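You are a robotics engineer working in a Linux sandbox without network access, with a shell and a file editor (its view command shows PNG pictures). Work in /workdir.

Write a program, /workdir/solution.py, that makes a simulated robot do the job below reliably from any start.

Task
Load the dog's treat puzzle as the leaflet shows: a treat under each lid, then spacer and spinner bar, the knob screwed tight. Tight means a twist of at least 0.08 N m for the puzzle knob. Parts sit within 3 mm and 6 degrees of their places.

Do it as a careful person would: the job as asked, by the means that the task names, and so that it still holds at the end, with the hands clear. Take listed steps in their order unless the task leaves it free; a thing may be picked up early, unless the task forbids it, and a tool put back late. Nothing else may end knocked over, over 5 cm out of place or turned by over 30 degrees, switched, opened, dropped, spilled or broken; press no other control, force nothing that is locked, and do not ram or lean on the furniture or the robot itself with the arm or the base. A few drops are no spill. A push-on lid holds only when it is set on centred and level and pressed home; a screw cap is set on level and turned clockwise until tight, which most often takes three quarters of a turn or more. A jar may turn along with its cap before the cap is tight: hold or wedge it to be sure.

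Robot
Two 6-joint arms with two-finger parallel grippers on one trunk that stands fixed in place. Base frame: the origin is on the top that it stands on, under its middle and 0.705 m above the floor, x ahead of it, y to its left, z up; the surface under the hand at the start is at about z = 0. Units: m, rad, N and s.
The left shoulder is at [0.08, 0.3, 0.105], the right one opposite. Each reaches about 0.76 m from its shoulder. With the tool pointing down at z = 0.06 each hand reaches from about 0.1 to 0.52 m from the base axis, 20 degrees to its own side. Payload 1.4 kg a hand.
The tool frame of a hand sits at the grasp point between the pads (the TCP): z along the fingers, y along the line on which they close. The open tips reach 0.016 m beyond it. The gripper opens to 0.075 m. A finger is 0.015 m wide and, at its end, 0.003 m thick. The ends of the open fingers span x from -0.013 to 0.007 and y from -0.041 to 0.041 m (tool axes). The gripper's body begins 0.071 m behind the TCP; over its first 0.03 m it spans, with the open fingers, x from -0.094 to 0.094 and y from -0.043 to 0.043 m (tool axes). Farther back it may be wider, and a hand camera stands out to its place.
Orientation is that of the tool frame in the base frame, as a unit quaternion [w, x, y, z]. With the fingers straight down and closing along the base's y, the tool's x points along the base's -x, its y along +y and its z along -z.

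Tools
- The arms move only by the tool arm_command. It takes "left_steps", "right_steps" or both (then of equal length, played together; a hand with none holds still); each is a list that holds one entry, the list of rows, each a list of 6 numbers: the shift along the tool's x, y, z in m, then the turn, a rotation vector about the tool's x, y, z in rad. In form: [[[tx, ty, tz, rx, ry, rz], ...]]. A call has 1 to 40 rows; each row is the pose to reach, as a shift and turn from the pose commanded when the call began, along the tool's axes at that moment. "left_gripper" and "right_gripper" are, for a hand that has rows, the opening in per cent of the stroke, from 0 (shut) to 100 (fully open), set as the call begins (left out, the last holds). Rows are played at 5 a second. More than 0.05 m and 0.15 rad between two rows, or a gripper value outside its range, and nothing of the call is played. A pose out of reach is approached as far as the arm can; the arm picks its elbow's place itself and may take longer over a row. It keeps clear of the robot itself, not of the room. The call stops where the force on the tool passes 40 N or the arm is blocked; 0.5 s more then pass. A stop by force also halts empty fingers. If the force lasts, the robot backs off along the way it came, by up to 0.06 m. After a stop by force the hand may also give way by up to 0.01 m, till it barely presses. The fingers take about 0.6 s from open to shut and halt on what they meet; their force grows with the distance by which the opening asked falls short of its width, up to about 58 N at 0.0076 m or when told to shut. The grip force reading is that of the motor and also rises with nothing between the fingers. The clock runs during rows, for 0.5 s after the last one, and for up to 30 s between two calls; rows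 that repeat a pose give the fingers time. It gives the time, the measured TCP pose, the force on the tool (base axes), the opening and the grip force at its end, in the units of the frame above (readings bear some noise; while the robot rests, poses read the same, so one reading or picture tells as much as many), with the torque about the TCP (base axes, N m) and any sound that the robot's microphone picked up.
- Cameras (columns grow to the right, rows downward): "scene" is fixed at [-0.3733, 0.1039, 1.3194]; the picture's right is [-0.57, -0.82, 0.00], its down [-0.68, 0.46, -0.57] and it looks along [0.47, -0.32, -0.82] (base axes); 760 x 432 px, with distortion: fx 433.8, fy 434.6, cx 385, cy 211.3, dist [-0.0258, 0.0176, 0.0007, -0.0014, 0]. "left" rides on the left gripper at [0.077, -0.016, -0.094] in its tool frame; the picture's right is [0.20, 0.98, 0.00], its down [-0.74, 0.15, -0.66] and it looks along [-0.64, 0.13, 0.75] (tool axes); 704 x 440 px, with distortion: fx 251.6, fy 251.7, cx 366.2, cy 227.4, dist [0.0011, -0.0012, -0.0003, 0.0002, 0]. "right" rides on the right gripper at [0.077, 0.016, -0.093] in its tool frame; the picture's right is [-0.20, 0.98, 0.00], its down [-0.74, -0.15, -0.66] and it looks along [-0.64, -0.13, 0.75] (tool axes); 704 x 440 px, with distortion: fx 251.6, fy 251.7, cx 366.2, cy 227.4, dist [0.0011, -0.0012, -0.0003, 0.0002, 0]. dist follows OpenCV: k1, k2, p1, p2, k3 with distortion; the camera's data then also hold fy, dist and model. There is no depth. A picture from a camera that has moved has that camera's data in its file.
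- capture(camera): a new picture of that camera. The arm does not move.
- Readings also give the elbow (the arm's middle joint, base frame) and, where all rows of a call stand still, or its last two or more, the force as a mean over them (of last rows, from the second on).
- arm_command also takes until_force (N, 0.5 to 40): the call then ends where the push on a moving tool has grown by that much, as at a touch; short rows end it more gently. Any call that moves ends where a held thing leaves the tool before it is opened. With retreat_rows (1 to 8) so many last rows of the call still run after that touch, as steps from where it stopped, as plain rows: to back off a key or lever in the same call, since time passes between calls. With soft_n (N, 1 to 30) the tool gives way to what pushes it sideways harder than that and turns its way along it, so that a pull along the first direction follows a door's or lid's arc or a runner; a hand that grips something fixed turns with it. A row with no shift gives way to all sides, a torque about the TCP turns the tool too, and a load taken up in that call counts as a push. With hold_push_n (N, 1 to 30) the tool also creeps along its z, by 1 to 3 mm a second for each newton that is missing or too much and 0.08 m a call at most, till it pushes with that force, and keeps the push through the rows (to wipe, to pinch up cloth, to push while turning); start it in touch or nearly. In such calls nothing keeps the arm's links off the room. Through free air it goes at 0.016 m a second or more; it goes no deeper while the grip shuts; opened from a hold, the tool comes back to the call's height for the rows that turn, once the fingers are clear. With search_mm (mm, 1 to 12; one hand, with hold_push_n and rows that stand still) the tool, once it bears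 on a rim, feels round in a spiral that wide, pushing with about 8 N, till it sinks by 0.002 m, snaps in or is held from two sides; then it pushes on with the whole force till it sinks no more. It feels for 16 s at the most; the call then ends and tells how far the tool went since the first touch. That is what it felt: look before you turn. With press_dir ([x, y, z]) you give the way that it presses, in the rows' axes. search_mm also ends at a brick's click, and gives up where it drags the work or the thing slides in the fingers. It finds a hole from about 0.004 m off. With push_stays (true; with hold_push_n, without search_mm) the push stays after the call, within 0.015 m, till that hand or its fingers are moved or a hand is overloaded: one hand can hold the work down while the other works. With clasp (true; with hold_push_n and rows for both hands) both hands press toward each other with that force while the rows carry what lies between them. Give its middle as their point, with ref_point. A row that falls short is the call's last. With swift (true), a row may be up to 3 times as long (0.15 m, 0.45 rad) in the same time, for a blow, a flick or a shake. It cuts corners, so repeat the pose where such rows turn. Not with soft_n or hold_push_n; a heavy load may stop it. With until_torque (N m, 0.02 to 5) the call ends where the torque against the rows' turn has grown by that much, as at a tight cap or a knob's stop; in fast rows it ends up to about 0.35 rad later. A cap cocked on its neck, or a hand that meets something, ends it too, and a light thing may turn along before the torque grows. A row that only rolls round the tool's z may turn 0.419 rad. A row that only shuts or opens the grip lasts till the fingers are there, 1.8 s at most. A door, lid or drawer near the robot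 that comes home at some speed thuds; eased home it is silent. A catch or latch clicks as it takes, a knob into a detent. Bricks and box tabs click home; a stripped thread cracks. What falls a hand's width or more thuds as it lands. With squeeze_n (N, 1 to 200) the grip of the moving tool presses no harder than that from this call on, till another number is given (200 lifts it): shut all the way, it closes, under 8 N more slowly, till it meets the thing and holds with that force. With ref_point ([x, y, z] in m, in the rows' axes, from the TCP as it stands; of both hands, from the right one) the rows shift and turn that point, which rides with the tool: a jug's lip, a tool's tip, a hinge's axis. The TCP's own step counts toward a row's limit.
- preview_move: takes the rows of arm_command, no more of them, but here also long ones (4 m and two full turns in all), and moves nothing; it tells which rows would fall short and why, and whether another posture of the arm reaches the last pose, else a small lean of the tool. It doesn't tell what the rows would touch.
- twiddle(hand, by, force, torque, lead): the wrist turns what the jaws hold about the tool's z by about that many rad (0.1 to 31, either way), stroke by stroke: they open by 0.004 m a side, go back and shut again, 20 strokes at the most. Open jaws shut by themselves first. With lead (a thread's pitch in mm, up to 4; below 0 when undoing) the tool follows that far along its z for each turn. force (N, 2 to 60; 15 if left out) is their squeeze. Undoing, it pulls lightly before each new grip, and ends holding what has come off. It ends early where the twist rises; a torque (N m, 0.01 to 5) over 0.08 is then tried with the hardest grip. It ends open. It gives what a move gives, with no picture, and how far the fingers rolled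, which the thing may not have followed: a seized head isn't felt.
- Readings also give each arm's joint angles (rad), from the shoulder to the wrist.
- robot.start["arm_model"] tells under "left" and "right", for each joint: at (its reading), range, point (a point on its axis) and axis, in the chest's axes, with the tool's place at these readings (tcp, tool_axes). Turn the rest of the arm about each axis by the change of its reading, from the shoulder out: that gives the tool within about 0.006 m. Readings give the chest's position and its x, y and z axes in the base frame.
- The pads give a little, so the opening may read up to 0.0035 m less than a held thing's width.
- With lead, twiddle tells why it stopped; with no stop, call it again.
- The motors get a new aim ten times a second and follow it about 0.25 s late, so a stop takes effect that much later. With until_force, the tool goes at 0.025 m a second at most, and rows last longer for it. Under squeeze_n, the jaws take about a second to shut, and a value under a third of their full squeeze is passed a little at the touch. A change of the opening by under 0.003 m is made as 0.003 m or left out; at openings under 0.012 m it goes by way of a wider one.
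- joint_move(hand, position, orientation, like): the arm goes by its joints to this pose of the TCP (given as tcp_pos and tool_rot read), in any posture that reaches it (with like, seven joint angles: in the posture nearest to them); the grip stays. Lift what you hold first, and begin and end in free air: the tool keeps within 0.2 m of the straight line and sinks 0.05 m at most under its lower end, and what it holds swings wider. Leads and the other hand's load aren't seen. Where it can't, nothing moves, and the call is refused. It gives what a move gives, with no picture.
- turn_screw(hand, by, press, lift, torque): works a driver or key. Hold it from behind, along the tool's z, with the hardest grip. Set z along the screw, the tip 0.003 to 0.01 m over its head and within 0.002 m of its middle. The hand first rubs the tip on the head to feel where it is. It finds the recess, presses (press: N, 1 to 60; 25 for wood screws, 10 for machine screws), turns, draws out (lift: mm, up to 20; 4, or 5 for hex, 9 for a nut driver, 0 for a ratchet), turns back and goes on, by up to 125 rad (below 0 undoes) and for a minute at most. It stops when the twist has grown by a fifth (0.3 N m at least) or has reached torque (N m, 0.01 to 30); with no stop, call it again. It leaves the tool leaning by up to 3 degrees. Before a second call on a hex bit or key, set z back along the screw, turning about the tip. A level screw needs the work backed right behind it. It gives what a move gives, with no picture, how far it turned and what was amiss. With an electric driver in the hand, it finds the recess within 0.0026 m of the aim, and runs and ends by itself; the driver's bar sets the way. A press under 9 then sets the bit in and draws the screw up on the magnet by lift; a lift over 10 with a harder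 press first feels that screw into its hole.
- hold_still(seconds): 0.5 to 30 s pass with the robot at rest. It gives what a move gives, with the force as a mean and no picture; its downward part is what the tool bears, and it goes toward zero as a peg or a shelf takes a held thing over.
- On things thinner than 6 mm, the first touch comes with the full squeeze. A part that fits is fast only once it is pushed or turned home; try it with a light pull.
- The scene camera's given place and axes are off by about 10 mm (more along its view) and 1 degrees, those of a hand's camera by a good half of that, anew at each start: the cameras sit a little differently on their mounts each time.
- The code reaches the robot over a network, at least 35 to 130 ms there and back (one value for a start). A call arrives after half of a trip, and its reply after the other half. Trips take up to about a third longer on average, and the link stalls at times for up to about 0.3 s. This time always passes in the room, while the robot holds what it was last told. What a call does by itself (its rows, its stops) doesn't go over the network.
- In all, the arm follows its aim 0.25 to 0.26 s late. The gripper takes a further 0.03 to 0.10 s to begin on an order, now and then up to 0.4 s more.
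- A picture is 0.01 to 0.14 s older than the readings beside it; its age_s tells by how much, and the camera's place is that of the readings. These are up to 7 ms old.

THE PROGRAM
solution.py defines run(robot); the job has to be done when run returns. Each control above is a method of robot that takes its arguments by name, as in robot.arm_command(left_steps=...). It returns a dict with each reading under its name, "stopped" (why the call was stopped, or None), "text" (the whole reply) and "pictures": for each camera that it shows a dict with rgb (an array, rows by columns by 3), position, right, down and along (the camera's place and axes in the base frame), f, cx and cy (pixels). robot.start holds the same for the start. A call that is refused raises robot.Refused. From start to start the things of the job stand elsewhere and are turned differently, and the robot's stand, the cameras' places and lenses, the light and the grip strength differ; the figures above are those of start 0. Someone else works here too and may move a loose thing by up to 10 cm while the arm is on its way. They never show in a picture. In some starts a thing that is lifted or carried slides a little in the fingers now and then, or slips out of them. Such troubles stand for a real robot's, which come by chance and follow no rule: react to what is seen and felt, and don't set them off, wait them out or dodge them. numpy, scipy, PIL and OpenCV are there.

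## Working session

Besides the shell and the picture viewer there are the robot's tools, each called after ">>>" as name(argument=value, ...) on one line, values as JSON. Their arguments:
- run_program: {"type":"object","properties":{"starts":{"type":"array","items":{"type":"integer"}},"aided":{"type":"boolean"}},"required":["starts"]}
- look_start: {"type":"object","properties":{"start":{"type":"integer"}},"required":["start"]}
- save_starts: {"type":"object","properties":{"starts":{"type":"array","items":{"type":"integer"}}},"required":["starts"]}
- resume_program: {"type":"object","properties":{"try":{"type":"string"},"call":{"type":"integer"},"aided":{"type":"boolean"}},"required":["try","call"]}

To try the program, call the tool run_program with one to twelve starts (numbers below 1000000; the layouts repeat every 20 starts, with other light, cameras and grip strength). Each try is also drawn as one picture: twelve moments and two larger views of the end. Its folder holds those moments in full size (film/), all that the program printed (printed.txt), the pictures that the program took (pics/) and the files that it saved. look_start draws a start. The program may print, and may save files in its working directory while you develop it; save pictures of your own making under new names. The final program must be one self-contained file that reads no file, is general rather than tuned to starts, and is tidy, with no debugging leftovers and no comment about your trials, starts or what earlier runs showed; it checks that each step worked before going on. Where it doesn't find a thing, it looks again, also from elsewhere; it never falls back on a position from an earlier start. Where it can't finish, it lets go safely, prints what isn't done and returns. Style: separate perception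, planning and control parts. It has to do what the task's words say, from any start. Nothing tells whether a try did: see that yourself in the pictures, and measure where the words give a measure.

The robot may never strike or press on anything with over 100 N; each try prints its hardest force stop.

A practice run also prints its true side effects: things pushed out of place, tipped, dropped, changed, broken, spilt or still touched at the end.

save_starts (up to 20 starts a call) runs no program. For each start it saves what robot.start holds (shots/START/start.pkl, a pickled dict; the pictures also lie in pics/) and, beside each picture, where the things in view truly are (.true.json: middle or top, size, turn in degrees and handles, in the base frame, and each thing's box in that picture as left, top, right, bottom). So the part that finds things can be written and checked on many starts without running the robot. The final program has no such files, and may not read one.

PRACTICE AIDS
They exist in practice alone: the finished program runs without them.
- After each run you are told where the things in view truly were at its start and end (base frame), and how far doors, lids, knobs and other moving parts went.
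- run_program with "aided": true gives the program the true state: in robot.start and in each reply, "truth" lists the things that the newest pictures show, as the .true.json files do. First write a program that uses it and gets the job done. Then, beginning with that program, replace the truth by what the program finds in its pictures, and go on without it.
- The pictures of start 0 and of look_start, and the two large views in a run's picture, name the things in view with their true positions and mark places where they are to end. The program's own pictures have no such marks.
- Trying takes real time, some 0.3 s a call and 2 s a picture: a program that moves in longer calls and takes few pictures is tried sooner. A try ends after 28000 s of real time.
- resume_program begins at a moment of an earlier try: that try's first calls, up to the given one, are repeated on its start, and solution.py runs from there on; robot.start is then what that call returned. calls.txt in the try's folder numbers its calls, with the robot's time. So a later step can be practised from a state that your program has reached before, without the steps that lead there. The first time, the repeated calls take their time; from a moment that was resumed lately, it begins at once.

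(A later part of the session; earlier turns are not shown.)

>>> run_program(starts=[88,89,90,92,93,95,96,98,99,100,103,105])

```text
start 88: the program ran to its end; ended at 448 s after 228 calls; force stops 0; side effects: none; picture: runs/015_start88/film.png
truly, at the start (base frame, m): round lid middle [0.397, 0.13, 0.027], turned -90.0 degrees; square lid middle [0.312, 0.254, 0.027], turned -26.0 degrees; dog treat middle [0.268, -0.342, 0.009], turned 178.0 degrees; triangular lid middle [0.207, 0.136, 0.027], turned 128.0 degrees; dog treat middle [0.367, -0.425, 0.018], turned 2.0 degrees; hexagonal lid middle [0.397, 0.24, 0.027], turned -78.0 degrees; dog treat middle [0.316, -0.399, 0.018], turned -88.0 degrees; wooden spacer middle [0.345, -0.515, 0.027], turned 148.0 degrees; spinner bar middle [0.49, 0.239, 0.017], turned -112.0 degrees; puzzle knob middle [0.34, -0.584, 0.017], turned -16.0 degrees; puzzle lid board middle [0.377, 0.185, 0.005], turned -90.0 degrees; treat puzzle middle [0.317, -0.16, 0.049], turned -90.0 degrees; puzzle leaflet middle [0.537, -0.16, 0.133], turned -90.0 degrees; dog treat board middle [0.377, -0.505, 0.005], turned -90.0 degrees; coffee pad middle [0.4, -0.725, 0.018], turned 0.0 degrees; coffee pad middle [0.4, -0.725, 0.006], turned 0.0 degrees
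truly, at the end (base frame, m): round lid middle [0.397, 0.13, 0.027], turned -90.0 degrees; dog treat middle [0.17, -0.545, 0.009], turned 69.0 degrees; square lid middle [0.312, 0.254, 0.027], turned -26.0 degrees; dog treat middle [0.267, -0.221, 0.016], turned 180.0 degrees; triangular lid middle [0.207, 0.136, 0.027], turned 128.0 degrees; dog treat middle [0.363, -0.222, 0.016], turned 0.0 degrees; hexagonal lid middle [0.397, 0.24, 0.027], turned -78.0 degrees; wooden spacer middle [0.345, -0.515, 0.027], turned 149.0 degrees; spinner bar middle [0.49, 0.239, 0.017], turned -112.0 degrees; puzzle knob middle [0.34, -0.584, 0.017], turned -16.0 degrees; dog treat board middle [0.377, -0.505, 0.005], turned -90.0 degrees; treat puzzle middle [0.317, -0.16, 0.049], turned -90.0 degrees; puzzle lid board middle [0.377, 0.185, 0.005], turned -90.0 degrees; puzzle leaflet middle [0.537, -0.16, 0.133], turned -90.0 degrees; coffee pad middle [0.4, -0.725, 0.018], turned 0.0 degrees; coffee pad middle [0.4, -0.725, 0.006], turned 0.0 degrees
truly, parts that move: coffee mill drawer slides from 0 (shut) to 75 (open) mm: 0 at the start, 0 to 0 on the way, 0 at the end
Stopped: no treat is to be found. Not done: treat in the round well, hexagonal lid, triangular lid, square lid, round lid, spacer, spinner bar, knob.

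start 89: the program ran to its end; ended at 833 s after 417 calls; force stops 0; side effects: none; picture: runs/015_start89/film.png
truly, at the start (base frame, m): round lid middle [0.397, 0.03, 0.027], turned -90.0 degrees; dog treat middle [0.191, -0.577, 0.01], turned 168.0 degrees; square lid middle [0.075, 0.076, 0.018], turned -111.0 degrees; dog treat middle [0.144, -0.453, 0.009], turned -94.0 degrees; triangular lid middle [0.229, 0.154, 0.027], turned 165.0 degrees; dog treat middle [0.32, -0.454, 0.009], turned 61.0 degrees; hexagonal lid middle [0.369, 0.156, 0.027], turned -164.0 degrees; dog treat middle [0.366, -0.573, 0.018], turned -127.0 degrees; wooden spacer middle [0.364, -0.426, 0.018], turned -121.0 degrees; spinner bar middle [0.534, 0.172, 0.017], turned 167.0 degrees; puzzle knob middle [0.359, -0.672, 0.017], turned -126.0 degrees; treat puzzle middle [0.317, -0.26, 0.049], turned -90.0 degrees; puzzle leaflet middle [0.537, -0.26, 0.133], turned -90.0 degrees; puzzle lid board middle [0.377, 0.085, 0.005], turned -90.0 degrees; dog treat board middle [0.377, -0.605, 0.005], turned -90.0 degrees
truly, at the end (base frame, m): round lid middle [0.266, -0.198, 0.047], turned -118.0 degrees; square lid middle [0.267, -0.322, 0.047], turned -90.0 degrees; triangular lid middle [0.356, -0.207, 0.047], turned 150.0 degrees; hexagonal lid middle [0.366, -0.322, 0.047], turned 150.0 degrees; wooden spacer middle [0.316, -0.26, 0.055], turned -90.0 degrees; spinner bar middle [0.316, -0.261, 0.081], turned -90.0 degrees; puzzle knob middle [0.317, -0.26, 0.093], turned 9.0 degrees; treat puzzle middle [0.317, -0.26, 0.049], turned -90.0 degrees; dog treat board middle [0.377, -0.606, 0.005], turned -90.0 degrees; puzzle leaflet middle [0.537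, -0.26, 0.133], turned -90.0 degrees; puzzle lid board middle [0.377, 0.085, 0.005], turned -90.0 degrees
truly, parts that move: coffee mill drawer slides from 0 (shut) to 75 (open) mm: 0 at the start, 0 to 0 on the way, 0 at the end

start 90: the program ran to its end; ended at 917 s after 538 calls; force stops 0; side effects: none; picture: runs/015_start90/film.png
truly, at the start (base frame, m): round lid middle [0.313, 0.131, 0.027], turned -90.0 degrees; dog treat middle [0.143, -0.452, 0.013], turned -29.0 degrees; square lid middle [0.152, 0.235, 0.027], turned 45.0 degrees; dog treat middle [0.194, -0.594, 0.018], turned -137.0 degrees; triangular lid middle [0.182, 0.136, 0.027], turned -33.0 degrees; dog treat middle [0.259, -0.404, 0.018], turned -127.0 degrees; hexagonal lid middle [0.293, 0.305, 0.027], turned 28.0 degrees; dog treat middle [0.252, -0.51, 0.018], turned -90.0 degrees; wooden spacer middle [0.316, -0.443, 0.027], turned -70.0 degrees; spinner bar middle [0.446, 0.21, 0.017], turned 85.0 degrees; puzzle knob middle [0.415, -0.634, 0.013], turned -73.0 degrees; puzzle lid board middle [0.293, 0.186, 0.005], turned -90.0 degrees; dog treat board middle [0.327, -0.505, 0.005], turned -90.0 degrees; coffee pad middle [0.35, -0.725, 0.018], turned 0.0 degrees; coffee mill drawer middle [0.218, -0.82, 0.032], slid to 0.0 (shut 0.0, open 0.075); coffee mill middle [0.24, -0.82, 0.083], turned -90.0 degrees
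truly, at the end (base frame, m): round lid middle [0.217, -0.098, 0.047], turned -121.0 degrees; square lid middle [0.217, -0.222, 0.047], turned -90.0 degrees; triangular lid middle [0.307, -0.089, 0.047], turned 30.0 degrees; hexagonal lid middle [0.317, -0.222, 0.047], turned -90.0 degrees; wooden spacer middle [0.267, -0.16, 0.055], turned 1.0 degrees; spinner bar middle [0.268, -0.16, 0.081], turned 90.0 degrees; puzzle knob middle [0.267, -0.16, 0.093], turned 41.0 degrees; dog treat board middle [0.332, -0.507, 0.005], turned -91.0 degrees; puzzle lid board middle [0.293, 0.186, 0.005], turned -90.0 degrees; treat puzzle middle [0.267, -0.16, 0.049], turned -90.0 degrees; puzzle leaflet middle [0.488, -0.16, 0.133], turned -90.0 degrees; coffee pad middle [0.35, -0.725, 0.018], turned 0.0 degrees; coffee pad middle [0.35, -0.725, 0.006], turned 0.0 degrees
truly, parts that move: coffee mill drawer slides from 0 (shut) to 75 (open) mm: 0 at the start, 0 to 0 on the way, 0 at the end; coffee mill crank turns from 0 (shut) to 360 (open) degrees: 0 at the start, 0 to 0 on the way, 0 at the end

start 92: the program ran to its end; ended at 851 s after 453 calls; force stops 0; side effects: none; picture: runs/015_start92/film.png
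truly, at the start (base frame, m): round lid middle [0.391, 0.145, 0.027], turned -92.0 degrees; dog treat middle [0.252, -0.576, 0.018], turned -121.0 degrees; square lid middle [0.072, 0.136, 0.018], turned -1.0 degrees; dog treat middle [0.191, -0.532, 0.01], turned -116.0 degrees; triangular lid middle [0.263, 0.161, 0.027], turned 166.0 degrees; dog treat middle [0.349, -0.411, 0.018], turned 15.0 degrees; hexagonal lid middle [0.418, 0.32, 0.027], turned 29.0 degrees; dog treat middle [0.385, -0.516, 0.018], turned 81.0 degrees; wooden spacer middle [0.307, -0.501, 0.027], turned 157.0 degrees; spinner bar middle [0.522, 0.218, 0.017], turned 85.0 degrees; puzzle knob middle [0.466, -0.61, 0.017], turned 100.0 degrees; puzzle lid board middle [0.374, 0.201, 0.005], turned -92.0 degrees; dog treat board middle [0.377, -0.505, 0.005], turned -90.0 degrees; coffee pad middle [0.4, -0.725, 0.018], turned 0.0 degrees; coffee pad middle [0.4, -0.725, 0.006], turned 0.0 degrees; coffee mill middle [0.29, -0.82, 0.083], turned -90.0 degrees
truly, at the end (base frame, m): round lid middle [0.267, -0.098, 0.047], turned -135.0 degrees; square lid middle [0.267, -0.222, 0.047], turned 0.0 degrees; triangular lid middle [0.356, -0.107, 0.047], turned 150.0 degrees; hexagonal lid middle [0.367, -0.223, 0.047], turned -30.0 degrees; wooden spacer middle [0.316, -0.16, 0.055], turned -128.0 degrees; spinner bar middle [0.317, -0.16, 0.081], turned 92.0 degrees; puzzle knob middle [0.317, -0.16, 0.093], turned 159.0 degrees; dog treat board middle [0.377, -0.505, 0.005], turned -90.0 degrees; treat puzzle middle [0.317, -0.16, 0.049], turned -90.0 degrees; puzzle lid board middle [0.374, 0.201, 0.005], turned -92.0 degrees; puzzle leaflet middle [0.537, -0.16, 0.133], turned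 -90.0 degrees; coffee pad middle [0.4, -0.725, 0.018], turned 0.0 degrees; coffee pad middle [0.4, -0.725, 0.006], turned 0.0 degrees
truly, parts that move: coffee mill drawer slides from 0 (shut) to 75 (open) mm: 0 at the start, 0 to 0 on the way, 0 at the end; coffee mill crank turns from 0 (shut) to 360 (open) degrees: 0 at the start, 0 to 0 on the way, 0 at the end

start 93: the program ran to its end; ended at 748 s after 395 calls; force stops 0; side effects: none; picture: runs/015_start93/film.png
truly, at the start (base frame, m): round lid middle [0.334, 0.388, 0.027], turned -92.0 degrees; dog treat middle [0.177, -0.272, 0.018], turned -90.0 degrees; square lid middle [0.044, 0.456, 0.018], turned -75.0 degrees; dog treat middle [0.206, -0.21, 0.018], turned 176.0 degrees; triangular lid middle [0.241, 0.422, 0.027], turned 179.0 degrees; dog treat middle [0.249, -0.079, 0.009], turned 73.0 degrees; hexagonal lid middle [0.493, 0.373, 0.024], turned -172.0 degrees; dog treat middle [0.292, -0.116, 0.01], turned -25.0 degrees; wooden spacer middle [0.321, -0.236, 0.027], turned 29.0 degrees; spinner bar middle [0.452, 0.455, 0.017], turned 12.0 degrees; puzzle knob middle [0.272, -0.376, 0.017], turned -170.0 degrees; dog treat board middle [0.327, -0.255, 0.005], turned -90.0 degrees; coffee pad middle [0.35, -0.475, 0.018], turned 0.0 degrees; coffee pad middle [0.35, -0.475, 0.006], turned 0.0 degrees; coffee dripper middle [0.457, -0.528, 0.159], turned 170.0 degrees; puzzle lid board middle [0.315, 0.444, 0.005], turned -92.0 degrees
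truly, at the end (base frame, m): round lid middle [0.216, 0.153, 0.047], turned -152.0 degrees; square lid middle [0.216, 0.028, 0.047], turned 180.0 degrees; triangular lid middle [0.306, 0.143, 0.047], turned 150.0 degrees; hexagonal lid middle [0.315, 0.028, 0.047], turned 149.0 degrees; wooden spacer middle [0.266, 0.091, 0.055], turned 91.0 degrees; spinner bar middle [0.265, 0.09, 0.081], turned -90.0 degrees; puzzle knob middle [0.266, 0.09, 0.093], turned -36.0 degrees; puzzle lid board middle [0.315, 0.444, 0.005], turned -92.0 degrees; coffee pad middle [0.35, -0.475, 0.018], turned 0.0 degrees; coffee mill middle [0.24, -0.57, 0.083], turned -90.0 degrees; coffee pad middle [0.35, -0.475, 0.006], turned 0.0 degrees; dog treat board middle [0.327, -0.255, 0.005], turned -90.0 degrees; coffee mill drawer middle [0.218, -0.57, 0.032], slid to 0.0 (shut 0.0, open 0.075); coffee mill crank middle [0.24, -0.637, 0.198], turned to 0.0 degrees (shut 0.0, open 360.0); coffee dripper middle [0.457, -0.528, 0.159], turned 170.0 degrees; coffee carafe middle [0.454, -0.527, 0.058], turned 170.0 degrees
truly, parts that move: coffee mill crank turns from 0 (shut) to 360 (open) degrees: 0 at the start, 0 to 0 on the way, 0 at the end; coffee mill drawer slides from 0 (shut) to 75 (open) mm: 0 at the start, 0 to 0 on the way, 0 at the end

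start 95: the program ran to its end; ended at 796 s after 418 calls; force stops 0; side effects: none; picture: runs/015_start95/film.png
truly, at the start (base frame, m): round lid middle [0.375, 0.146, 0.027], turned -94.0 degrees; dog treat middle [0.199, -0.534, 0.015], turned 43.0 degrees; square lid middle [0.285, 0.182, 0.027], turned -86.0 degrees; dog treat middle [0.253, -0.471, 0.018], turned -118.0 degrees; triangular lid middle [0.16, 0.217, 0.02], turned 49.0 degrees; dog treat middle [0.476, -0.519, 0.018], turned 160.0 degrees; hexagonal lid middle [0.352, 0.321, 0.027], turned 172.0 degrees; dog treat middle [0.3, -0.33, 0.009], turned 174.0 degrees; wooden spacer middle [0.36, -0.328, 0.018], turned 21.0 degrees; spinner bar middle [0.467, 0.164, 0.017], turned -94.0 degrees; puzzle lid board middle [0.359, 0.202, 0.005], turned -94.0 degrees; dog treat board middle [0.377, -0.505, 0.005], turned -90.0 degrees; coffee pad middle [0.4, -0.725, 0.018], turned 0.0 degrees; coffee pad middle [0.4, -0.725, 0.006], turned 0.0 degrees; coffee mill middle [0.29, -0.82, 0.083], turned -90.0 degrees; coffee mill drawer middle [0.268, -0.82, 0.032], slid to 0.0 (shut 0.0, open 0.075)
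truly, at the end (base frame, m): round lid middle [0.267, -0.098, 0.047], turned -47.0 degrees; square lid middle [0.267, -0.222, 0.047], turned -91.0 degrees; triangular lid middle [0.357, -0.107, 0.047], turned 150.0 degrees; hexagonal lid middle [0.367, -0.222, 0.047], turned 90.0 degrees; wooden spacer middle [0.317, -0.16, 0.055], turned 50.0 degrees; spinner bar middle [0.317, -0.16, 0.081], turned 90.0 degrees; puzzle knob middle [0.317, -0.16, 0.093], turned 107.0 degrees; dog treat board middle [0.377, -0.505, 0.005], turned -90.0 degrees; puzzle lid board middle [0.359, 0.202, 0.005], turned -94.0 degrees; treat puzzle middle [0.317, -0.16, 0.049], turned -90.0 degrees; puzzle leaflet middle [0.537, -0.16, 0.133], turned -90.0 degrees; coffee pad middle [0.4, -0.725, 0.018], turned 0.0 degrees; coffee pad middle [0.4, -0.725, 0.006], turned 0.0 degrees
truly, parts that move: coffee mill drawer slides from 0 (shut) to 75 (open) mm: 0 at the start, 0 to 0 on the way, 0 at the end; coffee mill crank turns from 0 (shut) to 360 (open) degrees: 0 at the start, 0 to 0 on the way, 0 at the end

start 96: the program ran to its end; ended at 982 s after 615 calls; force stops 0; side effects: none; picture: runs/015_start96/film.png
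truly, at the start (base frame, m): round lid middle [0.347, 0.13, 0.027], turned -90.0 degrees; dog treat middle [0.133, -0.538, 0.01], turned -76.0 degrees; square lid middle [0.237, 0.276, 0.027], turned -94.0 degrees; dog treat middle [0.183, -0.343, 0.009], turned -166.0 degrees; triangular lid middle [0.146, 0.187, 0.024], turned -17.0 degrees; dog treat middle [0.322, -0.417, 0.018], turned -113.0 degrees; hexagonal lid middle [0.353, 0.272, 0.027], turned 173.0 degrees; dog treat middle [0.289, -0.47, 0.018], turned 87.0 degrees; wooden spacer middle [0.278, -0.326, 0.018], turned -75.0 degrees; spinner bar middle [0.456, 0.22, 0.017], turned 71.0 degrees; puzzle knob middle [0.419, -0.594, 0.017], turned -14.0 degrees; dog treat board middle [0.327, -0.505, 0.005], turned -90.0 degrees; puzzle lid board middle [0.327, 0.185, 0.005], turned -90.0 degrees; coffee pad middle [0.35, -0.725, 0.018], turned 0.0 degrees; coffee pad middle [0.35, -0.725, 0.006], turned 0.0 degrees; coffee mill middle [0.24, -0.82, 0.083], turned -90.0 degrees
truly, at the end (base frame, m): round lid middle [0.217, -0.099, 0.047], turned -136.0 degrees; square lid middle [0.217, -0.222, 0.047], turned 180.0 degrees; triangular lid middle [0.307, -0.107, 0.047], turned 149.0 degrees; hexagonal lid middle [0.317, -0.222, 0.047], turned 90.0 degrees; wooden spacer middle [0.267, -0.16, 0.055], turned -31.0 degrees; spinner bar middle [0.266, -0.16, 0.081], turned -91.0 degrees; puzzle knob middle [0.267, -0.16, 0.093], turned 40.0 degrees; dog treat board middle [0.327, -0.505, 0.005], turned -90.0 degrees; treat puzzle middle [0.267, -0.16, 0.049], turned -90.0 degrees; puzzle lid board middle [0.327, 0.185, 0.005], turned -90.0 degrees; puzzle leaflet middle [0.487, -0.16, 0.133], turned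 -90.0 degrees; coffee pad middle [0.35, -0.725, 0.018], turned 0.0 degrees; coffee pad middle [0.35, -0.725, 0.006], turned 0.0 degrees
truly, parts that move: coffee mill drawer slides from 0 (shut) to 75 (open) mm: 0 at the start, 0 to 0 on the way, 0 at the end; coffee mill crank turns from 0 (shut) to 360 (open) degrees: 0 at the start, 0 to 0 on the way, 0 at the end

start 98: the program ran to its end; ended at 774 s after 430 calls; force stops 0; side effects: none; picture: runs/015_start98/film.png
truly, at the start (base frame, m): round lid middle [0.397, 0.23, 0.027], turned -90.0 degrees; dog treat middle [0.144, -0.284, 0.009], turned 161.0 degrees; square lid middle [0.23, 0.381, 0.027], turned 16.0 degrees; dog treat middle [0.467, -0.419, 0.018], turned 61.0 degrees; hexagonal lid middle [0.408, 0.307, 0.027], turned 63.0 degrees; dog treat middle [0.367, -0.31, 0.018], turned -81.0 degrees; wooden spacer middle [0.354, -0.236, 0.018], turned 19.0 degrees; spinner bar middle [0.549, 0.233, 0.017], turned -20.0 degrees; puzzle knob middle [0.346, -0.504, 0.017], turned 26.0 degrees; puzzle lid board middle [0.377, 0.285, 0.005], turned -90.0 degrees; dog treat board middle [0.377, -0.405, 0.005], turned -90.0 degrees; treat puzzle middle [0.317, -0.06, 0.049], turned -90.0 degrees; puzzle leaflet middle [0.537, -0.06, 0.133], turned -90.0 degrees; coffee pad middle [0.4, -0.625, 0.018], turned 0.0 degrees; coffee pad middle [0.4, -0.625, 0.006], turned 0.0 degrees; tower parts board middle [0.195, -0.385, -0.182], turned -90.0 degrees
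truly, at the end (base frame, m): round lid middle [0.267, 0.002, 0.047], turned -124.0 degrees; square lid middle [0.267, -0.122, 0.047], turned -91.0 degrees; triangular lid middle [0.372, 0.002, 0.047], turned -90.0 degrees; hexagonal lid middle [0.367, -0.122, 0.047], turned 30.0 degrees; wooden spacer middle [0.317, -0.06, 0.055], turned 46.0 degrees; spinner bar middle [0.317, -0.06, 0.081], turned -90.0 degrees; puzzle knob middle [0.317, -0.06, 0.093], turned 46.0 degrees; dog treat board middle [0.377, -0.405, 0.005], turned -90.0 degrees; puzzle lid board middle [0.377, 0.285, 0.005], turned -90.0 degrees; coffee pad middle [0.4, -0.625, 0.018], turned 0.0 degrees; coffee pad middle [0.4, -0.625, 0.006], turned 0.0 degrees; treat puzzle middle [0.317, -0.06, 0.049], turned -90.0 degrees; tower parts board middle [0.195, -0.385, -0.182], turned -90.0 degrees; coffee mill middle [0.29, -0.72, 0.083], turned -90.0 degrees; coffee mill drawer middle [0.268, -0.72, 0.032], slid to 0.0 (shut 0.0, open 0.075); tank lid middle [0.075, -0.39, -0.18], turned -90.0 degrees
truly, parts that move: coffee mill crank turns from 0 (shut) to 360 (open) degrees: 0 at the start, 0 to 0 on the way, 0 at the end; coffee mill drawer slides from 0 (shut) to 75 (open) mm: 0 at the start, 0 to 0 on the way, 0 at the end

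start 99: the program ran to its end; ended at 822 s after 471 calls; force stops 0; side effects: none; picture: runs/015_start99/film.png
truly, at the start (base frame, m): round lid middle [0.395, 0.234, 0.027], turned -91.0 degrees; dog treat middle [0.276, -0.427, 0.018], turned 153.0 degrees; square lid middle [0.247, 0.369, 0.027], turned -44.0 degrees; dog treat middle [0.13, -0.258, 0.009], turned -115.0 degrees; triangular lid middle [0.262, 0.273, 0.027], turned 0.0 degrees; dog treat middle [0.534, -0.416, 0.018], turned -173.0 degrees; hexagonal lid middle [0.456, 0.38, 0.027], turned -23.0 degrees; dog treat middle [0.357, -0.259, 0.01], turned -118.0 degrees; wooden spacer middle [0.294, -0.283, 0.027], turned 116.0 degrees; spinner bar middle [0.523, 0.249, 0.017], turned 171.0 degrees; puzzle knob middle [0.481, -0.52, 0.017], turned 63.0 degrees; puzzle lid board middle [0.376, 0.289, 0.005], turned -91.0 degrees; dog treat board middle [0.377, -0.405, 0.005], turned -90.0 degrees; coffee pad middle [0.4, -0.625, 0.018], turned 0.0 degrees; coffee pad middle [0.4, -0.625, 0.006], turned 0.0 degrees; coffee mill middle [0.29, -0.72, 0.083], turned -90.0 degrees
truly, at the end (base frame, m): round lid middle [0.266, 0.002, 0.047], turned -154.0 degrees; square lid middle [0.267, -0.123, 0.047], turned 0.0 degrees; triangular lid middle [0.357, 0.011, 0.047], turned 30.0 degrees; hexagonal lid middle [0.367, -0.122, 0.047], turned -90.0 degrees; wooden spacer middle [0.317, -0.06, 0.055], turned 160.0 degrees; spinner bar middle [0.317, -0.061, 0.081], turned 90.0 degrees; puzzle knob middle [0.317, -0.06, 0.093], turned 25.0 degrees; dog treat board middle [0.377, -0.405, 0.005], turned -90.0 degrees; puzzle lid board middle [0.376, 0.289, 0.005],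 turned -91.0 degrees; coffee pad middle [0.4, -0.625, 0.006], turned 0.0 degrees; treat puzzle middle [0.317, -0.06, 0.049], turned -90.0 degrees; coffee mill middle [0.29, -0.72, 0.083], turned -90.0 degrees; coffee mill drawer middle [0.268, -0.72, 0.032], slid to 0.0 (shut 0.0, open 0.075); teal gym shorts middle [0.07, -0.733, 0.035], its own corners (two of the hem, then the upper outer ends) [[0.119, -0.744, 0.001], [0.114, -0.627, 0.001], [0.003, -0.614, 0.005], [-0.02, -0.762, 0.002]], the middle of its top edge [0.049, -0.656, 0.001], 18% lying open; coffee mill crank middle [0.29, -0.787, 0.198], turned to 0.0 degrees (shut 0.0, open 360.0); coffee dripper middle [0.507, -0.678, 0.159], turned 170.0 degrees
truly, parts that move: coffee mill crank turns from 0 (shut) to 360 (open) degrees: 0 at the start, 0 to 0 on the way, 0 at the end; coffee mill drawer slides from 0 (shut) to 75 (open) mm: 0 at the start, 0 to 0 on the way, 0 at the end

start 100: the program ran to its end; ended at 854 s after 461 calls; force stops 0; side effects: none; picture: runs/015_start100/film.png
truly, at the start (base frame, m): round lid middle [0.397, 0.13, 0.027], turned -90.0 degrees; dog treat middle [0.235, -0.508, 0.018], turned 61.0 degrees; square lid middle [0.317, 0.244, 0.027], turned -150.0 degrees; triangular lid middle [0.179, 0.157, 0.02], turned 121.0 degrees; dog treat middle [0.334, -0.457, 0.018], turned -71.0 degrees; hexagonal lid middle [0.559, 0.229, 0.023], turned 75.0 degrees; dog treat middle [0.371, -0.414, 0.018], turned -144.0 degrees; wooden spacer middle [0.364, -0.329, 0.018], turned 50.0 degrees; spinner bar middle [0.463, 0.309, 0.017], turned 108.0 degrees; puzzle knob middle [0.354, -0.627, 0.017], turned -78.0 degrees; puzzle lid board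 middle [0.377, 0.185, 0.005], turned -90.0 degrees; treat puzzle middle [0.317, -0.16, 0.049], turned -90.0 degrees; puzzle leaflet middle [0.537, -0.16, 0.133], turned -90.0 degrees; dog treat board middle [0.377, -0.505, 0.005], turned -90.0 degrees; coffee pad middle [0.4, -0.725, 0.018], turned 0.0 degrees; coffee pad middle [0.4, -0.725, 0.006], turned 0.0 degrees
truly, at the end (base frame, m): round lid middle [0.266, -0.098, 0.047], turned -121.0 degrees; square lid middle [0.267, -0.222, 0.047], turned -180.0 degrees; triangular lid middle [0.357, -0.089, 0.047], turned 29.0 degrees; hexagonal lid middle [0.367, -0.222, 0.047], turned -30.0 degrees; wooden spacer middle [0.317, -0.16, 0.055], turned 79.0 degrees; spinner bar middle [0.317, -0.16, 0.081], turned -90.0 degrees; puzzle knob middle [0.317, -0.16, 0.093], turned -80.0 degrees; dog treat board middle [0.377, -0.505, 0.005], turned -90.0 degrees; treat puzzle middle [0.317, -0.16, 0.049], turned -90.0 degrees; puzzle lid board middle [0.377, 0.185, 0.005], turned -90.0 degrees; puzzle leaflet middle [0.537, -0.16, 0.133], turned -90.0 degrees; coffee pad middle [0.4, -0.725, 0.018], turned 0.0 degrees; coffee pad middle [0.4, -0.725, 0.006], turned 0.0 degrees
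truly, parts that move: coffee mill drawer slides from 0 (shut) to 75 (open) mm: 0 at the start, 0 to 0 on the way, 0 at the end

start 103: the program ran to its end; ended at 835 s after 434 calls; force stops 0; side effects: none; picture: runs/015_start103/film.png
truly, at the start (base frame, m): round lid middle [0.397, 0.03, 0.027], turned -90.0 degrees; dog treat middle [0.196, -0.52, 0.014], turned 141.0 degrees; square lid middle [0.276, 0.072, 0.027], turned 60.0 degrees; dog treat middle [0.254, -0.619, 0.018], turned -78.0 degrees; triangular lid middle [0.177, 0.082, 0.019], turned 142.0 degrees; dog treat middle [0.354, -0.428, 0.009], turned 48.0 degrees; hexagonal lid middle [0.427, 0.223, 0.023], turned 165.0 degrees; dog treat middle [0.351, -0.553, 0.018], turned 34.0 degrees; wooden spacer middle [0.37, -0.607, 0.027], turned 117.0 degrees; spinner bar middle [0.542, 0.05, 0.017], turned 144.0 degrees; puzzle knob middle [0.454, -0.7, 0.017], turned 37.0 degrees; puzzle lid board middle [0.377, 0.085, 0.005], turned -90.0 degrees; dog treat board middle [0.377, -0.605, 0.005], turned -90.0 degrees; treat puzzle middle [0.317, -0.26, 0.049], turned -90.0 degrees; coffee pad middle [0.4, -0.825, 0.018], turned 0.0 degrees; coffee mill drawer middle [0.268, -0.92, 0.032], slid to 0.0 (shut 0.0, open 0.075)
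truly, at the end (base frame, m): round lid middle [0.267, -0.198, 0.047], turned -119.0 degrees; square lid middle [0.267, -0.322, 0.047], turned 0.0 degrees; triangular lid middle [0.357, -0.189, 0.047], turned 30.0 degrees; hexagonal lid middle [0.367, -0.322, 0.047], turned -30.0 degrees; wooden spacer middle [0.317, -0.26, 0.055], turned 174.0 degrees; spinner bar middle [0.317, -0.26, 0.081], turned -90.0 degrees; puzzle knob middle [0.317, -0.26, 0.093], turned 86.0 degrees; treat puzzle middle [0.317, -0.26, 0.049], turned -90.0 degrees; dog treat board middle [0.377, -0.605, 0.005], turned -90.0 degrees; puzzle leaflet middle [0.537, -0.26, 0.133], turned -90.0 degrees; puzzle lid board middle [0.377, 0.084, 0.005], turned -90.0 degrees
truly, parts that move: coffee mill drawer slides from 0 (shut) to 75 (open) mm: 0 at the start, 0 to 0 on the way, 0 at the end

start 105: the program ran to its end; ended at 847 s after 459 calls; force stops 0; side effects: none; picture: runs/015_start105/film.png
truly, at the start (base frame, m): round lid middle [0.399, 0.037, 0.027], turned -90.0 degrees; dog treat middle [0.107, -0.638, 0.009], turned 116.0 degrees; square lid middle [0.19, 0.157, 0.023], turned -32.0 degrees; dog treat middle [0.266, -0.573, 0.018], turned -115.0 degrees; triangular lid middle [0.221, 0.032, 0.027], turned -59.0 degrees; dog treat middle [0.317, -0.45, 0.009], turned -88.0 degrees; hexagonal lid middle [0.45, 0.173, 0.027], turned 122.0 degrees; dog treat middle [0.341, -0.574, 0.018], turned -144.0 degrees; wooden spacer middle [0.427, -0.545, 0.027], turned -90.0 degrees; spinner bar middle [0.54, 0.136, 0.017], turned -106.0 degrees; puzzle lid board middle [0.379, 0.092, 0.005], turned -90.0 degrees; dog treat board middle [0.377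, -0.605, 0.005], turned -90.0 degrees; treat puzzle middle [0.317, -0.26, 0.049], turned -90.0 degrees; coffee pad middle [0.4, -0.825, 0.018], turned 0.0 degrees; coffee pad middle [0.4, -0.825, 0.006], turned 0.0 degrees; coffee mill drawer middle [0.268, -0.92, 0.032], slid to 0.0 (shut 0.0, open 0.075)
truly, at the end (base frame, m): round lid middle [0.266, -0.198, 0.047], turned -104.0 degrees; square lid middle [0.267, -0.322, 0.047], turned -180.0 degrees; triangular lid middle [0.372, -0.198, 0.047], turned -90.0 degrees; hexagonal lid middle [0.367, -0.322, 0.047], turned 30.0 degrees; wooden spacer middle [0.317, -0.26, 0.055], turned -57.0 degrees; spinner bar middle [0.317, -0.26, 0.081], turned 90.0 degrees; puzzle knob middle [0.317, -0.26, 0.093], turned -50.0 degrees; treat puzzle middle [0.317, -0.26, 0.049], turned -90.0 degrees; dog treat board middle [0.377, -0.605, 0.005], turned -90.0 degrees; puzzle leaflet middle [0.537, -0.26, 0.133], turned -90.0 degrees; puzzle lid board middle [0.379, 0.092, 0.005], turned -90.0 degrees
truly, parts that move: coffee mill drawer slides from 0 (shut) to 75 (open) mm: 0 at the start, 0 to 0 on the way, 0 at the end; coffee mill crank turns from 0 (shut) to 360 (open) degrees: 0 at the start, 0 to 0 on the way, 0 at the end
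```

View /workdir/runs/015_start88/film.png

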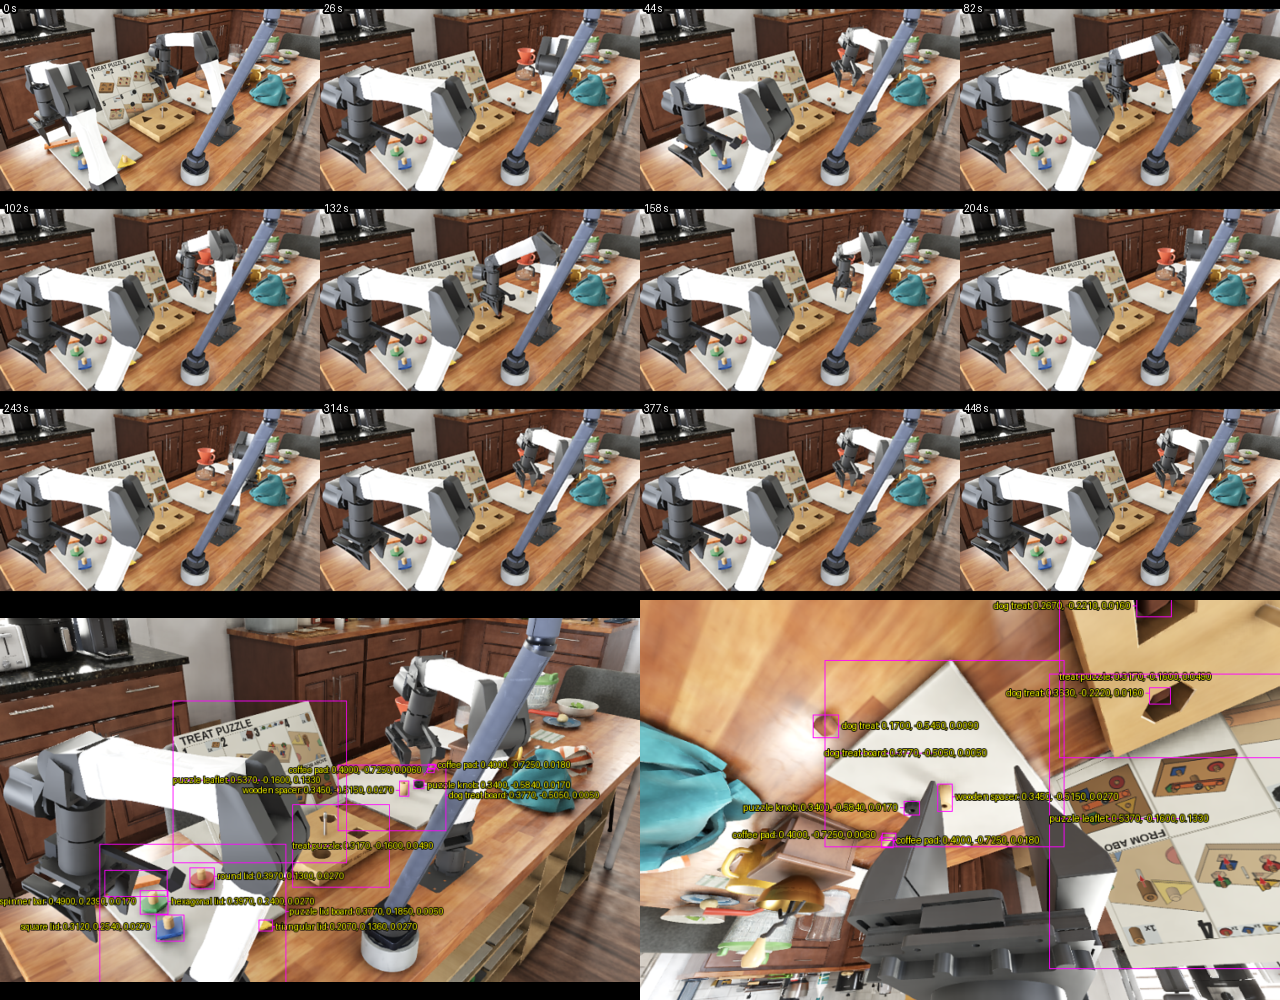

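```bash
cd /workdir && ls runs/015_start88 runs/015_start88/pics | head -120 | tr '\n' ' '; echo; cat src/40_scene.py
```

```text
runs/015_start88: calls.txt film film.png pics printed.txt solution.py  runs/015_start88/pics: 000_left.json 000_left.png 000_right.json 000_right.png 000_scene.json 000_scene.png 007_right.json 007_right.png 010_right.json 010_right.png 012_right.json 012_right.png 015_right.json 015_right.png 017_right.json 017_right.png 020_right.json 020_right.png 024_left.json 024_left.png 026_left.json 026_left.png 029_left.json 029_left.png 031_left.json 031_left.png 034_left.json 034_left.png 036_left.json 036_left.png 040_right.json 040_right.png 043_right.json 043_right.png 045_right.json 045_right.png 050_right.json 050_right.png 053_right.json 053_right.png 055_right.json 055_right.png 060_right.json 060_right.png 063_right.json 063_right.png 066_right.json 066_right.png 071_right.json 071_right.png 073_right.json 073_right.png 076_right.json 076_right.png 080_right.json 080_right.png 084_right.json 084_right.png 086_right.json 086_right.png 091_right.json 091_right.png 093_right.json 093_right.png 096_right.json 096_right.png 100_right.json 100_right.png 104_right.json 104_right.png 106_right.json 106_right.png 109_right.json 109_right.png 113_right.json 113_right.png 117_right.json 117_right.png 119_right.json 119_right.png 122_right.json 122_right.png 124_right.json 124_right.png 126_right.json 126_right.png 129_right.json 129_right.png 131_right.json 131_right.png 134_right.json 134_right.png 136_right.json 136_right.png 138_right.json 138_right.png 143_right.json 143_right.png 146_right.json 146_right.png 149_right.json 149_right.png 151_right.json 151_right.png 153_right.json 153_right.png 156_right.json 156_right.png 158_right.json 158_right.png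 160_right.json 


# ----------------------------------------------------------------------------
# Perception: what stands where
# ----------------------------------------------------------------------------

SEARCH_AREA = np.array([0.32, 0.6])     # half sizes of the area round the puzzle in which parts are sought
CLOSE = 0.23                            # a look from nearer than this is a close one
SURE = 0.4                              # the support with which a match is believed


@dataclass(eq=False)
class Thing:
    """A part that lies about."""

    kind: Kind
    pose: np.ndarray
    spread: np.ndarray
    sighting: np.ndarray = None     # the pose before it is taken to rest on something
    evidence: float = 0.0
    seen_in: View = None            # the latest close look that showed it well
    tries: int = 0                  # how often a hand has gone to look at it, or has failed to grip it

    @property
    def place(self):
        return self.pose[:3, 3]


class Load:
    """A held part. A Kalman filter tracks its pose in the tool's frame, and how far pictures misjudge that."""

    CREEP = spread_of(0.1 * MM, 0.15)
    SLIDE = spread_of([2 * MM, 0.3 * MM, 3 * MM], [1.0, 8.0, 2.0])
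    SEEN = np.c_[np.eye(6), np.eye(6)]

    def __init__(self, kind, held, tilt, eye):
        sight, (depth, skew) = unit(held[:3, 3] - eye), kind.misjudged
        bias = turned_spread(held[:3, :3], spread_of(0.15 * MM, [skew, skew, 0.5]))
        bias[:3, :3] += depth ** 2 * np.outer(sight, sight)
        grasped = turned_spread(held[:3, :3], spread_of(0.0, [tilt, tilt, 10.0])) + spread_of([MM, 0.4 * MM, MM], 0.0)
        self.kind, self.pose, self.bias = kind, held, np.zeros(6)
        self.spread, self.noise = block_diag(grasped, bias), bias / 4 + spread_of(0.1 * MM, 0.3)

    @property
    def apparent(self):
        """The pose that a picture should show, and its covariance."""
        return nudged(self.pose, self.bias), self.SEEN @ self.spread @ self.SEEN.T + self.noise

    def weight(self, slope, information):
        return np.linalg.solve(np.eye(len(slope)) + information @ slope @ self.spread @ slope.T, information)

    def update(self, slope, information, step):
        gain = self.spread @ slope.T @ self.weight(slope, information)
        change, self.spread = gain @ step, self.spread - gain @ slope @ self.spread
        self.pose, self.bias = nudged(self.pose, change[:6]), self.bias + change[6:]

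    def seen(self, frame, information):
        """Take in a picture's match; one that surprises means that the part has slid."""
        step = step_between(self.apparent[0], frame)
        information = np.linalg.solve(np.eye(6) + information @ self.noise, information)
        self.spread[:6, :6] += self.CREEP
        if step @ self.weight(self.SEEN, information) @ step > 16.0:
            self.spread[:6, :6] += self.SLIDE
        self.update(self.SEEN, information, step)

    def felt(self, up, rise):
        """Take in a touch which shows the part to be this much higher; up is in the tool's axes."""
        self.update(np.r_[up, np.zeros(9)][None], np.array([[(0.7 * MM) ** -2]]), np.array([rise]))


class Snapshot(View):
    """A hand camera's picture, with the state of that hand."""

    def __init__(self, picture, cast, side, joints, opening, load):
        super().__init__(picture, None, cast)
        self.side, self.joints, self.load = side, joints, load
        self.opening = FULL_OPENING if opening > FULL_OPENING - 1 * MM else round(opening, 3)
        self.tool, self.located = None, False


class Floor:
    """A map of where the pictures have shown the bare table, and where a white board."""

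    CELL = 5 * MM
    CORNER = np.array([-0.1, -0.95])

    def __init__(self):
        cells = np.moveaxis(np.mgrid[:160, :380], 0, -1) * self.CELL + self.CORNER
        self.points = np.dstack([cells, np.full(cells.shape[:2], BOARD_HEIGHT / 2)])
        self.votes = np.zeros(cells.shape[:2] + (3,))

    def add(self, view):
        pixels = view.project(self.points)
        seen = view.frames(pixels) & (gap_xy(self.points, view.eye) < 2.2 * view.eye[2])
        column, row = np.moveaxis(np.where(seen[..., None], pixels, 0).astype(int), -1, 0)
        seen &= view.open_pixels()[row, column]
        weight = seen * np.minimum(0.015 / np.sum((self.points - view.eye) ** 2, axis=-1), 0.4)
        tones = view.colours(pixels)
        votes = np.dstack([np.ones(seen.shape), TABLE.likeness(tones), WHITE.likeness(tones)])
        self.votes += weight[..., None] * (votes - self.votes)

    def shares(self, points):
        """How much each point has looked like the table, and how much like a board."""
        cells = np.round((points[..., :2] - self.CORNER) / self.CELL).astype(int)
        votes = self.votes[tuple(np.moveaxis(np.clip(cells, 0, np.array(self.votes.shape[:2]) - 1), -1, 0))]
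        return votes[..., 1] / (votes[..., 0] + 0.005), votes[..., 2] / (votes[..., 0] + 0.005)

    def height(self, points):
        table, board = self.shares(points)
        return BOARD_HEIGHT * (board > 0.7 * table + 0.05)


class Scene:
    """All that is known about the things, kept up to date from the hand cameras' pictures."""

    def __init__(self, start):
        self.calibration, self.floor = Calibration(start), Floor()
        self.stage = None       # where the puzzle first stood; the leaflet and the boards stand round that
        self.candidates = []    # what looks like the parts that still lie about
        self.fitted = {}        # by task, the poses in the puzzle's frame of the parts that are in it

    @property
    def puzzle(self):
        return self.calibration.puzzle

    def missing(self, kind):
        return sum(task.kind is kind and task not in self.fitted for task in STEPS)

    def put(self, task):
        """Note that the task's part is in the puzzle."""
        self.fitted[task] = shifted(task.place, (task.kind is KNOB) * task.release * UP)
        middle = (self.puzzle @ task.place)[:3, 3]
        self.candidates = [thing for thing in self.candidates
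                           if thing.kind is not task.kind or gap_xy(thing.place, middle) > 20 * MM]

    def expect(self, kind, frame):
        """Note that a part should have come to lie at about this pose."""
        self.candidates.append(Thing(kind, frame, spread_of(8 * MM, 15.0), frame, 0.5))

    def dropped(self, kind, point):
        """Note that a part has fallen from this point."""
        level = PUZZLE_HEIGHT if self.over_puzzle(point[None])[0] else self.floor.height(point)
        self.expect(kind, pose(pos=np.r_[point[:2], level + kind.foot]))

    def picked(self, thing, held, side):
        """Note that a part at this pose in the tool's frame has been gripped, and return it as a load."""
        self.candidates = [other for other in self.candidates if other is not thing]
        held = shifted(held, -apply(held, [thing.kind.hold * UP])[0] * [0, 1, 0])     # the fingers centre it
        return Load(thing.kind, held, 1.0 if tilt_of(thing.pose) < 0.03 else 5.0, self.calibration.seat(side)[:3, 3])

    def ranked(self, kind):
        return sorted((thing for thing in self.candidates if thing.kind is kind), key=lambda thing: -thing.evidence)

    def loose(self):
        return [thing for kind in KINDS for thing in self.ranked(kind)[:self.missing(kind)]]

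    def over_puzzle(self, points, margin=0.0):
        return np.all(np.abs(apply(inverse(self.puzzle), points)[..., :2]) < BLOCK.corners[:, :2].max(0) + margin, -1)

    def aim(self, view, camera=None):
        """Give a picture its camera's pose, and the things that may hide others in it."""
        view.camera = self.calibration.camera(view.side, view.joints) if camera is None else camera
        view.tool = view.camera @ inverse(self.calibration.seat(view.side))
        view.screens = [(gripper(view.opening), view.tool)]
        if view.load:
            view.screens.append((view.load.kind.shape, view.tool @ view.load.pose))
        if self.stage is not None:
            view.screens += [(PUZZLE, self.puzzle), (LEAFLET, self.stage)]
            view.screens += [(task.kind.shape, self.puzzle @ place) for task, place in self.fitted.items()]

    def learn_seat(self, view):
        """Refine how the camera sits on the hand, from the fingers in its picture."""
        def measure(tool, spread):
            match = fit(view, gripper(view.opening), tool, spread)
            return match if match.support > SURE else None

        self.aim(view)
        self.calibration.learn_seat(view.side, view.joints, measure)

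    def find_puzzle(self, view):
        """Search a whole picture for the puzzle, and go by what it shows if it is there."""
        self.aim(view)
        view.screens = view.screens[:2 if view.load else 1]
        search = spread_of([12 * MM, 12 * MM, 2 * MM], [0.5, 0.5, 5.0])
        matches = [fit(view, PUZZLE, guess, search + self.calibration.doubt(view.side, view.joints, guess))
                   for guess in guess_puzzle(view)]
        best = max(matches, key=lambda match: match.support * match.count, default=None)
        if best is None or best.support < 0.65 or best.count < 80 or best.share < 0.4:
            return False
        self.calibration.place_puzzle(best.pose)
        self.calibration.learn_arm(view.side, view.joints, lambda *_: best)
        if self.stage is None:
            self.stage = self.puzzle
        return True

    def locate(self, view):
        """Refine the calibration and this picture's camera pose on the puzzle, if that shows."""
        def measure(puzzle, spread):
            match = fit(view, PUZZLE, puzzle, 2 * spread)
            if match.support < 0.7:
                wider = fit(view, PUZZLE, puzzle, 2 * spread + spread_of(3 * MM, 0.7))
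                match = wider if wider.support > match.support + 0.05 else match
            return match if match.support > 0.55 and match.count > 50 else None

        self.aim(view)
        camera = self.calibration.learn_arm(view.side, view.joints, measure)
        self.aim(view, camera)
        view.located = camera is not None

    def searchable(self, points):
        inside = np.all(np.abs(apply(inverse(self.stage), points)[:, :2]) < SEARCH_AREA, axis=1)
        for arm in self.calibration.arms.values():
            inside &= np.any(np.abs(points - arm.base)[:, :2] > [0.045, 0.11], axis=1)
        return inside & (gap_xy(points, np.zeros(2)) > 0.06)

    def scan(self, view, kinds=KINDS, strayed=()):
        """Take in the loose parts that a picture shows, and doubt those that it should show.

        The kinds that have strayed are also sought on top of the puzzle."""
        self.floor.add(view)
        plans = [(Plan(view, BOARD_HEIGHT / 2 + 13.5 * MM, 3 * MM, allowed=self.searchable), BOARD_HEIGHT / 2)]
        if strayed and view.located:
            plans += [(Plan(view, PUZZLE_HEIGHT + 13.5 * MM, 3 * MM, allowed=self.over_puzzle, own=PUZZLE),
                       PUZZLE_HEIGHT)]
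        for kind in filter(self.missing, kinds):
            known = [thing for thing in self.ranked(kind) if view.shows(thing.place[None])[0]]
            matches = [self.follow(view, thing) for thing in known]
            matches += [self.examine(view, kind, place, yaw, level) for plan, level in plans[:1 + (kind in strayed)]
                        for place, yaw in guess_parts(plan, kind, self.missing(kind) + 2)]
            apart, shown = max(0.8 * kind.width, 0.7 * np.abs(kind.patch).max()), []
            taken = [(self.puzzle @ place)[:3, 3] for task, place in self.fitted.items()
                     if task.kind is kind or (kind is SPACER and task.kind is not TREAT)]
            for match in sorted(matches, key=lambda match: -match.support * np.sqrt(match.share)):
                if all(gap_xy(match.pose[:3, 3], spot) > apart for spot in taken):
                    taken.append(match.pose[:3, 3])
                    shown.append(self.record(view, kind, match, apart))
            for thing in known:
                thing.evidence *= 1.0 if thing in shown else 0.6
        self.candidates = [thing for thing in self.candidates if thing.evidence > 0.15]

    def follow(self, view, thing):
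        return fit(view, thing.kind.shape, thing.pose, spread_of(4 * MM, 6.0))

    def examine(self, view, kind, place, yaw, level):
        """The best match of a part that a patch at this place may belong to."""
        ray = (place - view.eye) / (place[2] - view.eye[2])
        place = view.eye + ray * (kind.foot + level - view.eye[2])
        height = (5 * MM) ** 2 + self.calibration.doubt(view.side, view.joints, pose(pos=place))[2, 2]
        doubt = np.outer(ray, ray) * height + np.diag([5 * MM, 5 * MM, 2 * MM]) ** 2
        match = fit_part(view, kind, place, doubt, postures(kind, yaw))
        if kind in LIDS.values():
            match.support = max(match.support, 0.35)    # nothing else on the table has a lid's colour
        return match

    def record(self, view, kind, match, apart):
        """Add a match to what is known of the part at that place, and return that part."""
        distance = np.linalg.norm(match.pose[:3, 3] - view.eye)
        weight = np.clip((0.16 / distance) ** 2, 0.25, 0.8) * match.share
        thing = next((thing for thing in self.ranked(kind) if gap_xy(thing.place, match.pose[:3, 3]) < apart), None)
        start, spread = match.pose, spread_of(8 * MM, 15.0)
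        if thing is None:
            thing = Thing(kind, start, spread, start, 0.8 * match.support * np.sqrt(match.share))
            self.candidates.append(thing)
        else:
            thing.evidence += weight * (match.support - thing.evidence)
            if match.support < SURE or match.share < 0.5 or (thing.seen_in and distance > CLOSE):
                return thing
            earlier, doubt = pose(start[:3, :3], thing.sighting[:3, 3]), spread.copy()
            doubt[:3, :3] = thing.spread[:3, :3]
            if blend(earlier, doubt, match)[2] < 16.0:
                start, spread = earlier, doubt
        thing.sighting, thing.spread, _ = blend(start, spread, match)
        thing.spread = thing.spread + spread_of(1.0 * MM + distance / 300, 1.5 + 5 * distance)
        thing.pose = self.rested(thing, (1.0 if view.located else 2.5) * MM)
        if match.support >= SURE and match.share >= 0.5 and distance < CLOSE:
            thing.seen_in = view
        return thing

    def rested(self, thing, leeway):
        """The likeliest pose of a sighted part, given that it rests on the table, a board or the puzzle.

        The leeway is how far the arm's calibration may be wrong about heights."""
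        frame, kind = thing.sighting, thing.kind
        if self.over_puzzle(frame[None, :3, 3])[0]:
            levels = [(PUZZLE_HEIGHT, 1.0)]
        else:
            around = frame[:2, 3] + ring(min(np.abs(kind.patch).max(), 26 * MM) + 15 * MM, 16)
            table, board = (share.mean() + 0.02 for share in self.floor.shares(around))
            levels = [(0.0, table / (table + board)), (BOARD_HEIGHT, board / (table + board))]
        options = [(30.0, frame)]
        for level, chance in levels:
            upright = pose(turn_z(yaw_of(frame)), np.r_[frame[:2, 3], level + kind.foot])
            leaning = shifted(frame, (level - apply(frame, kind.shape.corners)[:, 2].min()) * UP)
            for rest, doubt, rarity in [(upright, spread_of([9, 9, leeway], [0.3, 0.3, 999]), 0.0),
                                        (leaning, spread_of([9, 9, leeway + MM], 999), 9.0)]:
                found, _, surprise = blend(frame, thing.spread, Match(rest, np.linalg.inv(doubt)))
                options.append((surprise + rarity - 2 * np.log(chance), found))
        return min(options, key=lambda option: option[0])[1]

    def track_load(self, view):
        """Refine the pose of the held part from a picture; tell whether it showed."""
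        load, rot = view.load, view.tool[:3, :3]
        start, spread = load.apparent
        start, shape = view.tool @ start, load.kind.shape
        match = fit(view, shape, start, turned_spread(rot, spread + Load.SLIDE / 2))
        if match.support < 0.55:
            wider = fit(view, shape, start, turned_spread(rot, spread + 5 * Load.SLIDE))
            match = wider if wider.support > match.support + 0.08 else match
        if match.support < SURE:
            return False
        load.seen(inverse(view.tool) @ match.pose, turned_spread(rot.T, match.information))
        self.aim(view, view.camera)
        return True

    def measure(self, view, kind, place, spin=4.0):
        """Match a part that should lie at this place in the puzzle's frame; the match's pose is in that frame."""
        match = fit(view, kind.shape, self.puzzle @ place, spread_of([2 * MM, 2 * MM, 3 * MM], [4.0, 4.0, spin]))
        match.pose = inverse(self.puzzle) @ match.pose
        return match

    def shows_treat(self, view, task):
        """Whether a treat is to be seen through the mouth of the task's well."""
        points = task.place[:3, 3] + at_height(np.mgrid[-30:30, -30:30].reshape(2, -1).T * MM, TREAT.foot)
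        eye = apply(inverse(self.puzzle), [view.eye])[0]
        mouth = points + (eye - points) * points[:, 2:] / (points[:, 2:] - eye[2])
        inside = np.maximum(task.cavity.distance(points), task.cavity.distance(mouth)) < -1 * MM
        points = apply(self.puzzle, points)
        treat = BROWN.likeness(view.colours(view.project(points))) > 0.7
        return np.sum(treat & inside & view.shows(points, PUZZLE)) > 100

    def shows_in_place(self, view, task):
        """Whether a picture shows the task's part in the puzzle."""
        if task.kind is TREAT:
            return self.shows_treat(view, task)
        if task.kind in (BAR, KNOB):
            return (self.bar_yaw if task.kind is BAR else self.knob_height)(view, task) is not None
        match = self.measure(view, task.kind, task.place)
        shift, spin = step_between(task.place, match.pose).reshape(2, 3)
        return (match.support > 0.5 and match.share > 0.3 and np.hypot(*shift[:2]) < 2.5 * MM and shift[2] < 3 * MM
                and np.linalg.norm(spin[:3 if task.kind.turns else 2]) < np.radians(5.0))

    def bar_yaw(self, view, task):
        """By how much the bar on the post is turned out of its place; None if the picture does not show it there."""
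        best = self.measure(view, BAR, self.fitted.get(task, task.place))
        if best.support < 0.55:
            matches = [self.measure(view, BAR, pose(turn_z(yaw)) @ task.place, 8.0) for yaw in YAWS[:len(YAWS) // 2]]
            best = max([best] + matches, key=lambda match: match.support)
        if best.support < SURE or best.share < 0.3 or np.linalg.norm((best.pose - task.place)[:3, 3]) > 6 * MM:
            return None
        return wrap(yaw_of(best.pose) - yaw_of(task.place), np.pi)

    def knob_height(self, view, task):
        """How far the knob on the post stands above its seat; None if the picture does not show it there."""
        place = self.fitted.get(task, shifted(task.place, task.release * UP))
        match = max((self.measure(view, KNOB, pose(turn_z(yaw)) @ place, 8.0) for yaw in YAWS[:2]),
                    key=lambda match: match.support)
        if match.support < SURE or match.share < 0.3:
            return None
        middle = match.pose[:3, 3]
        sight = middle - apply(inverse(self.puzzle), [view.eye])[0]
        return middle[2] - sight[2] * (middle[:2] @ sight[:2]) / (sight[:2] @ sight[:2]) - task.place[2, 3]
```

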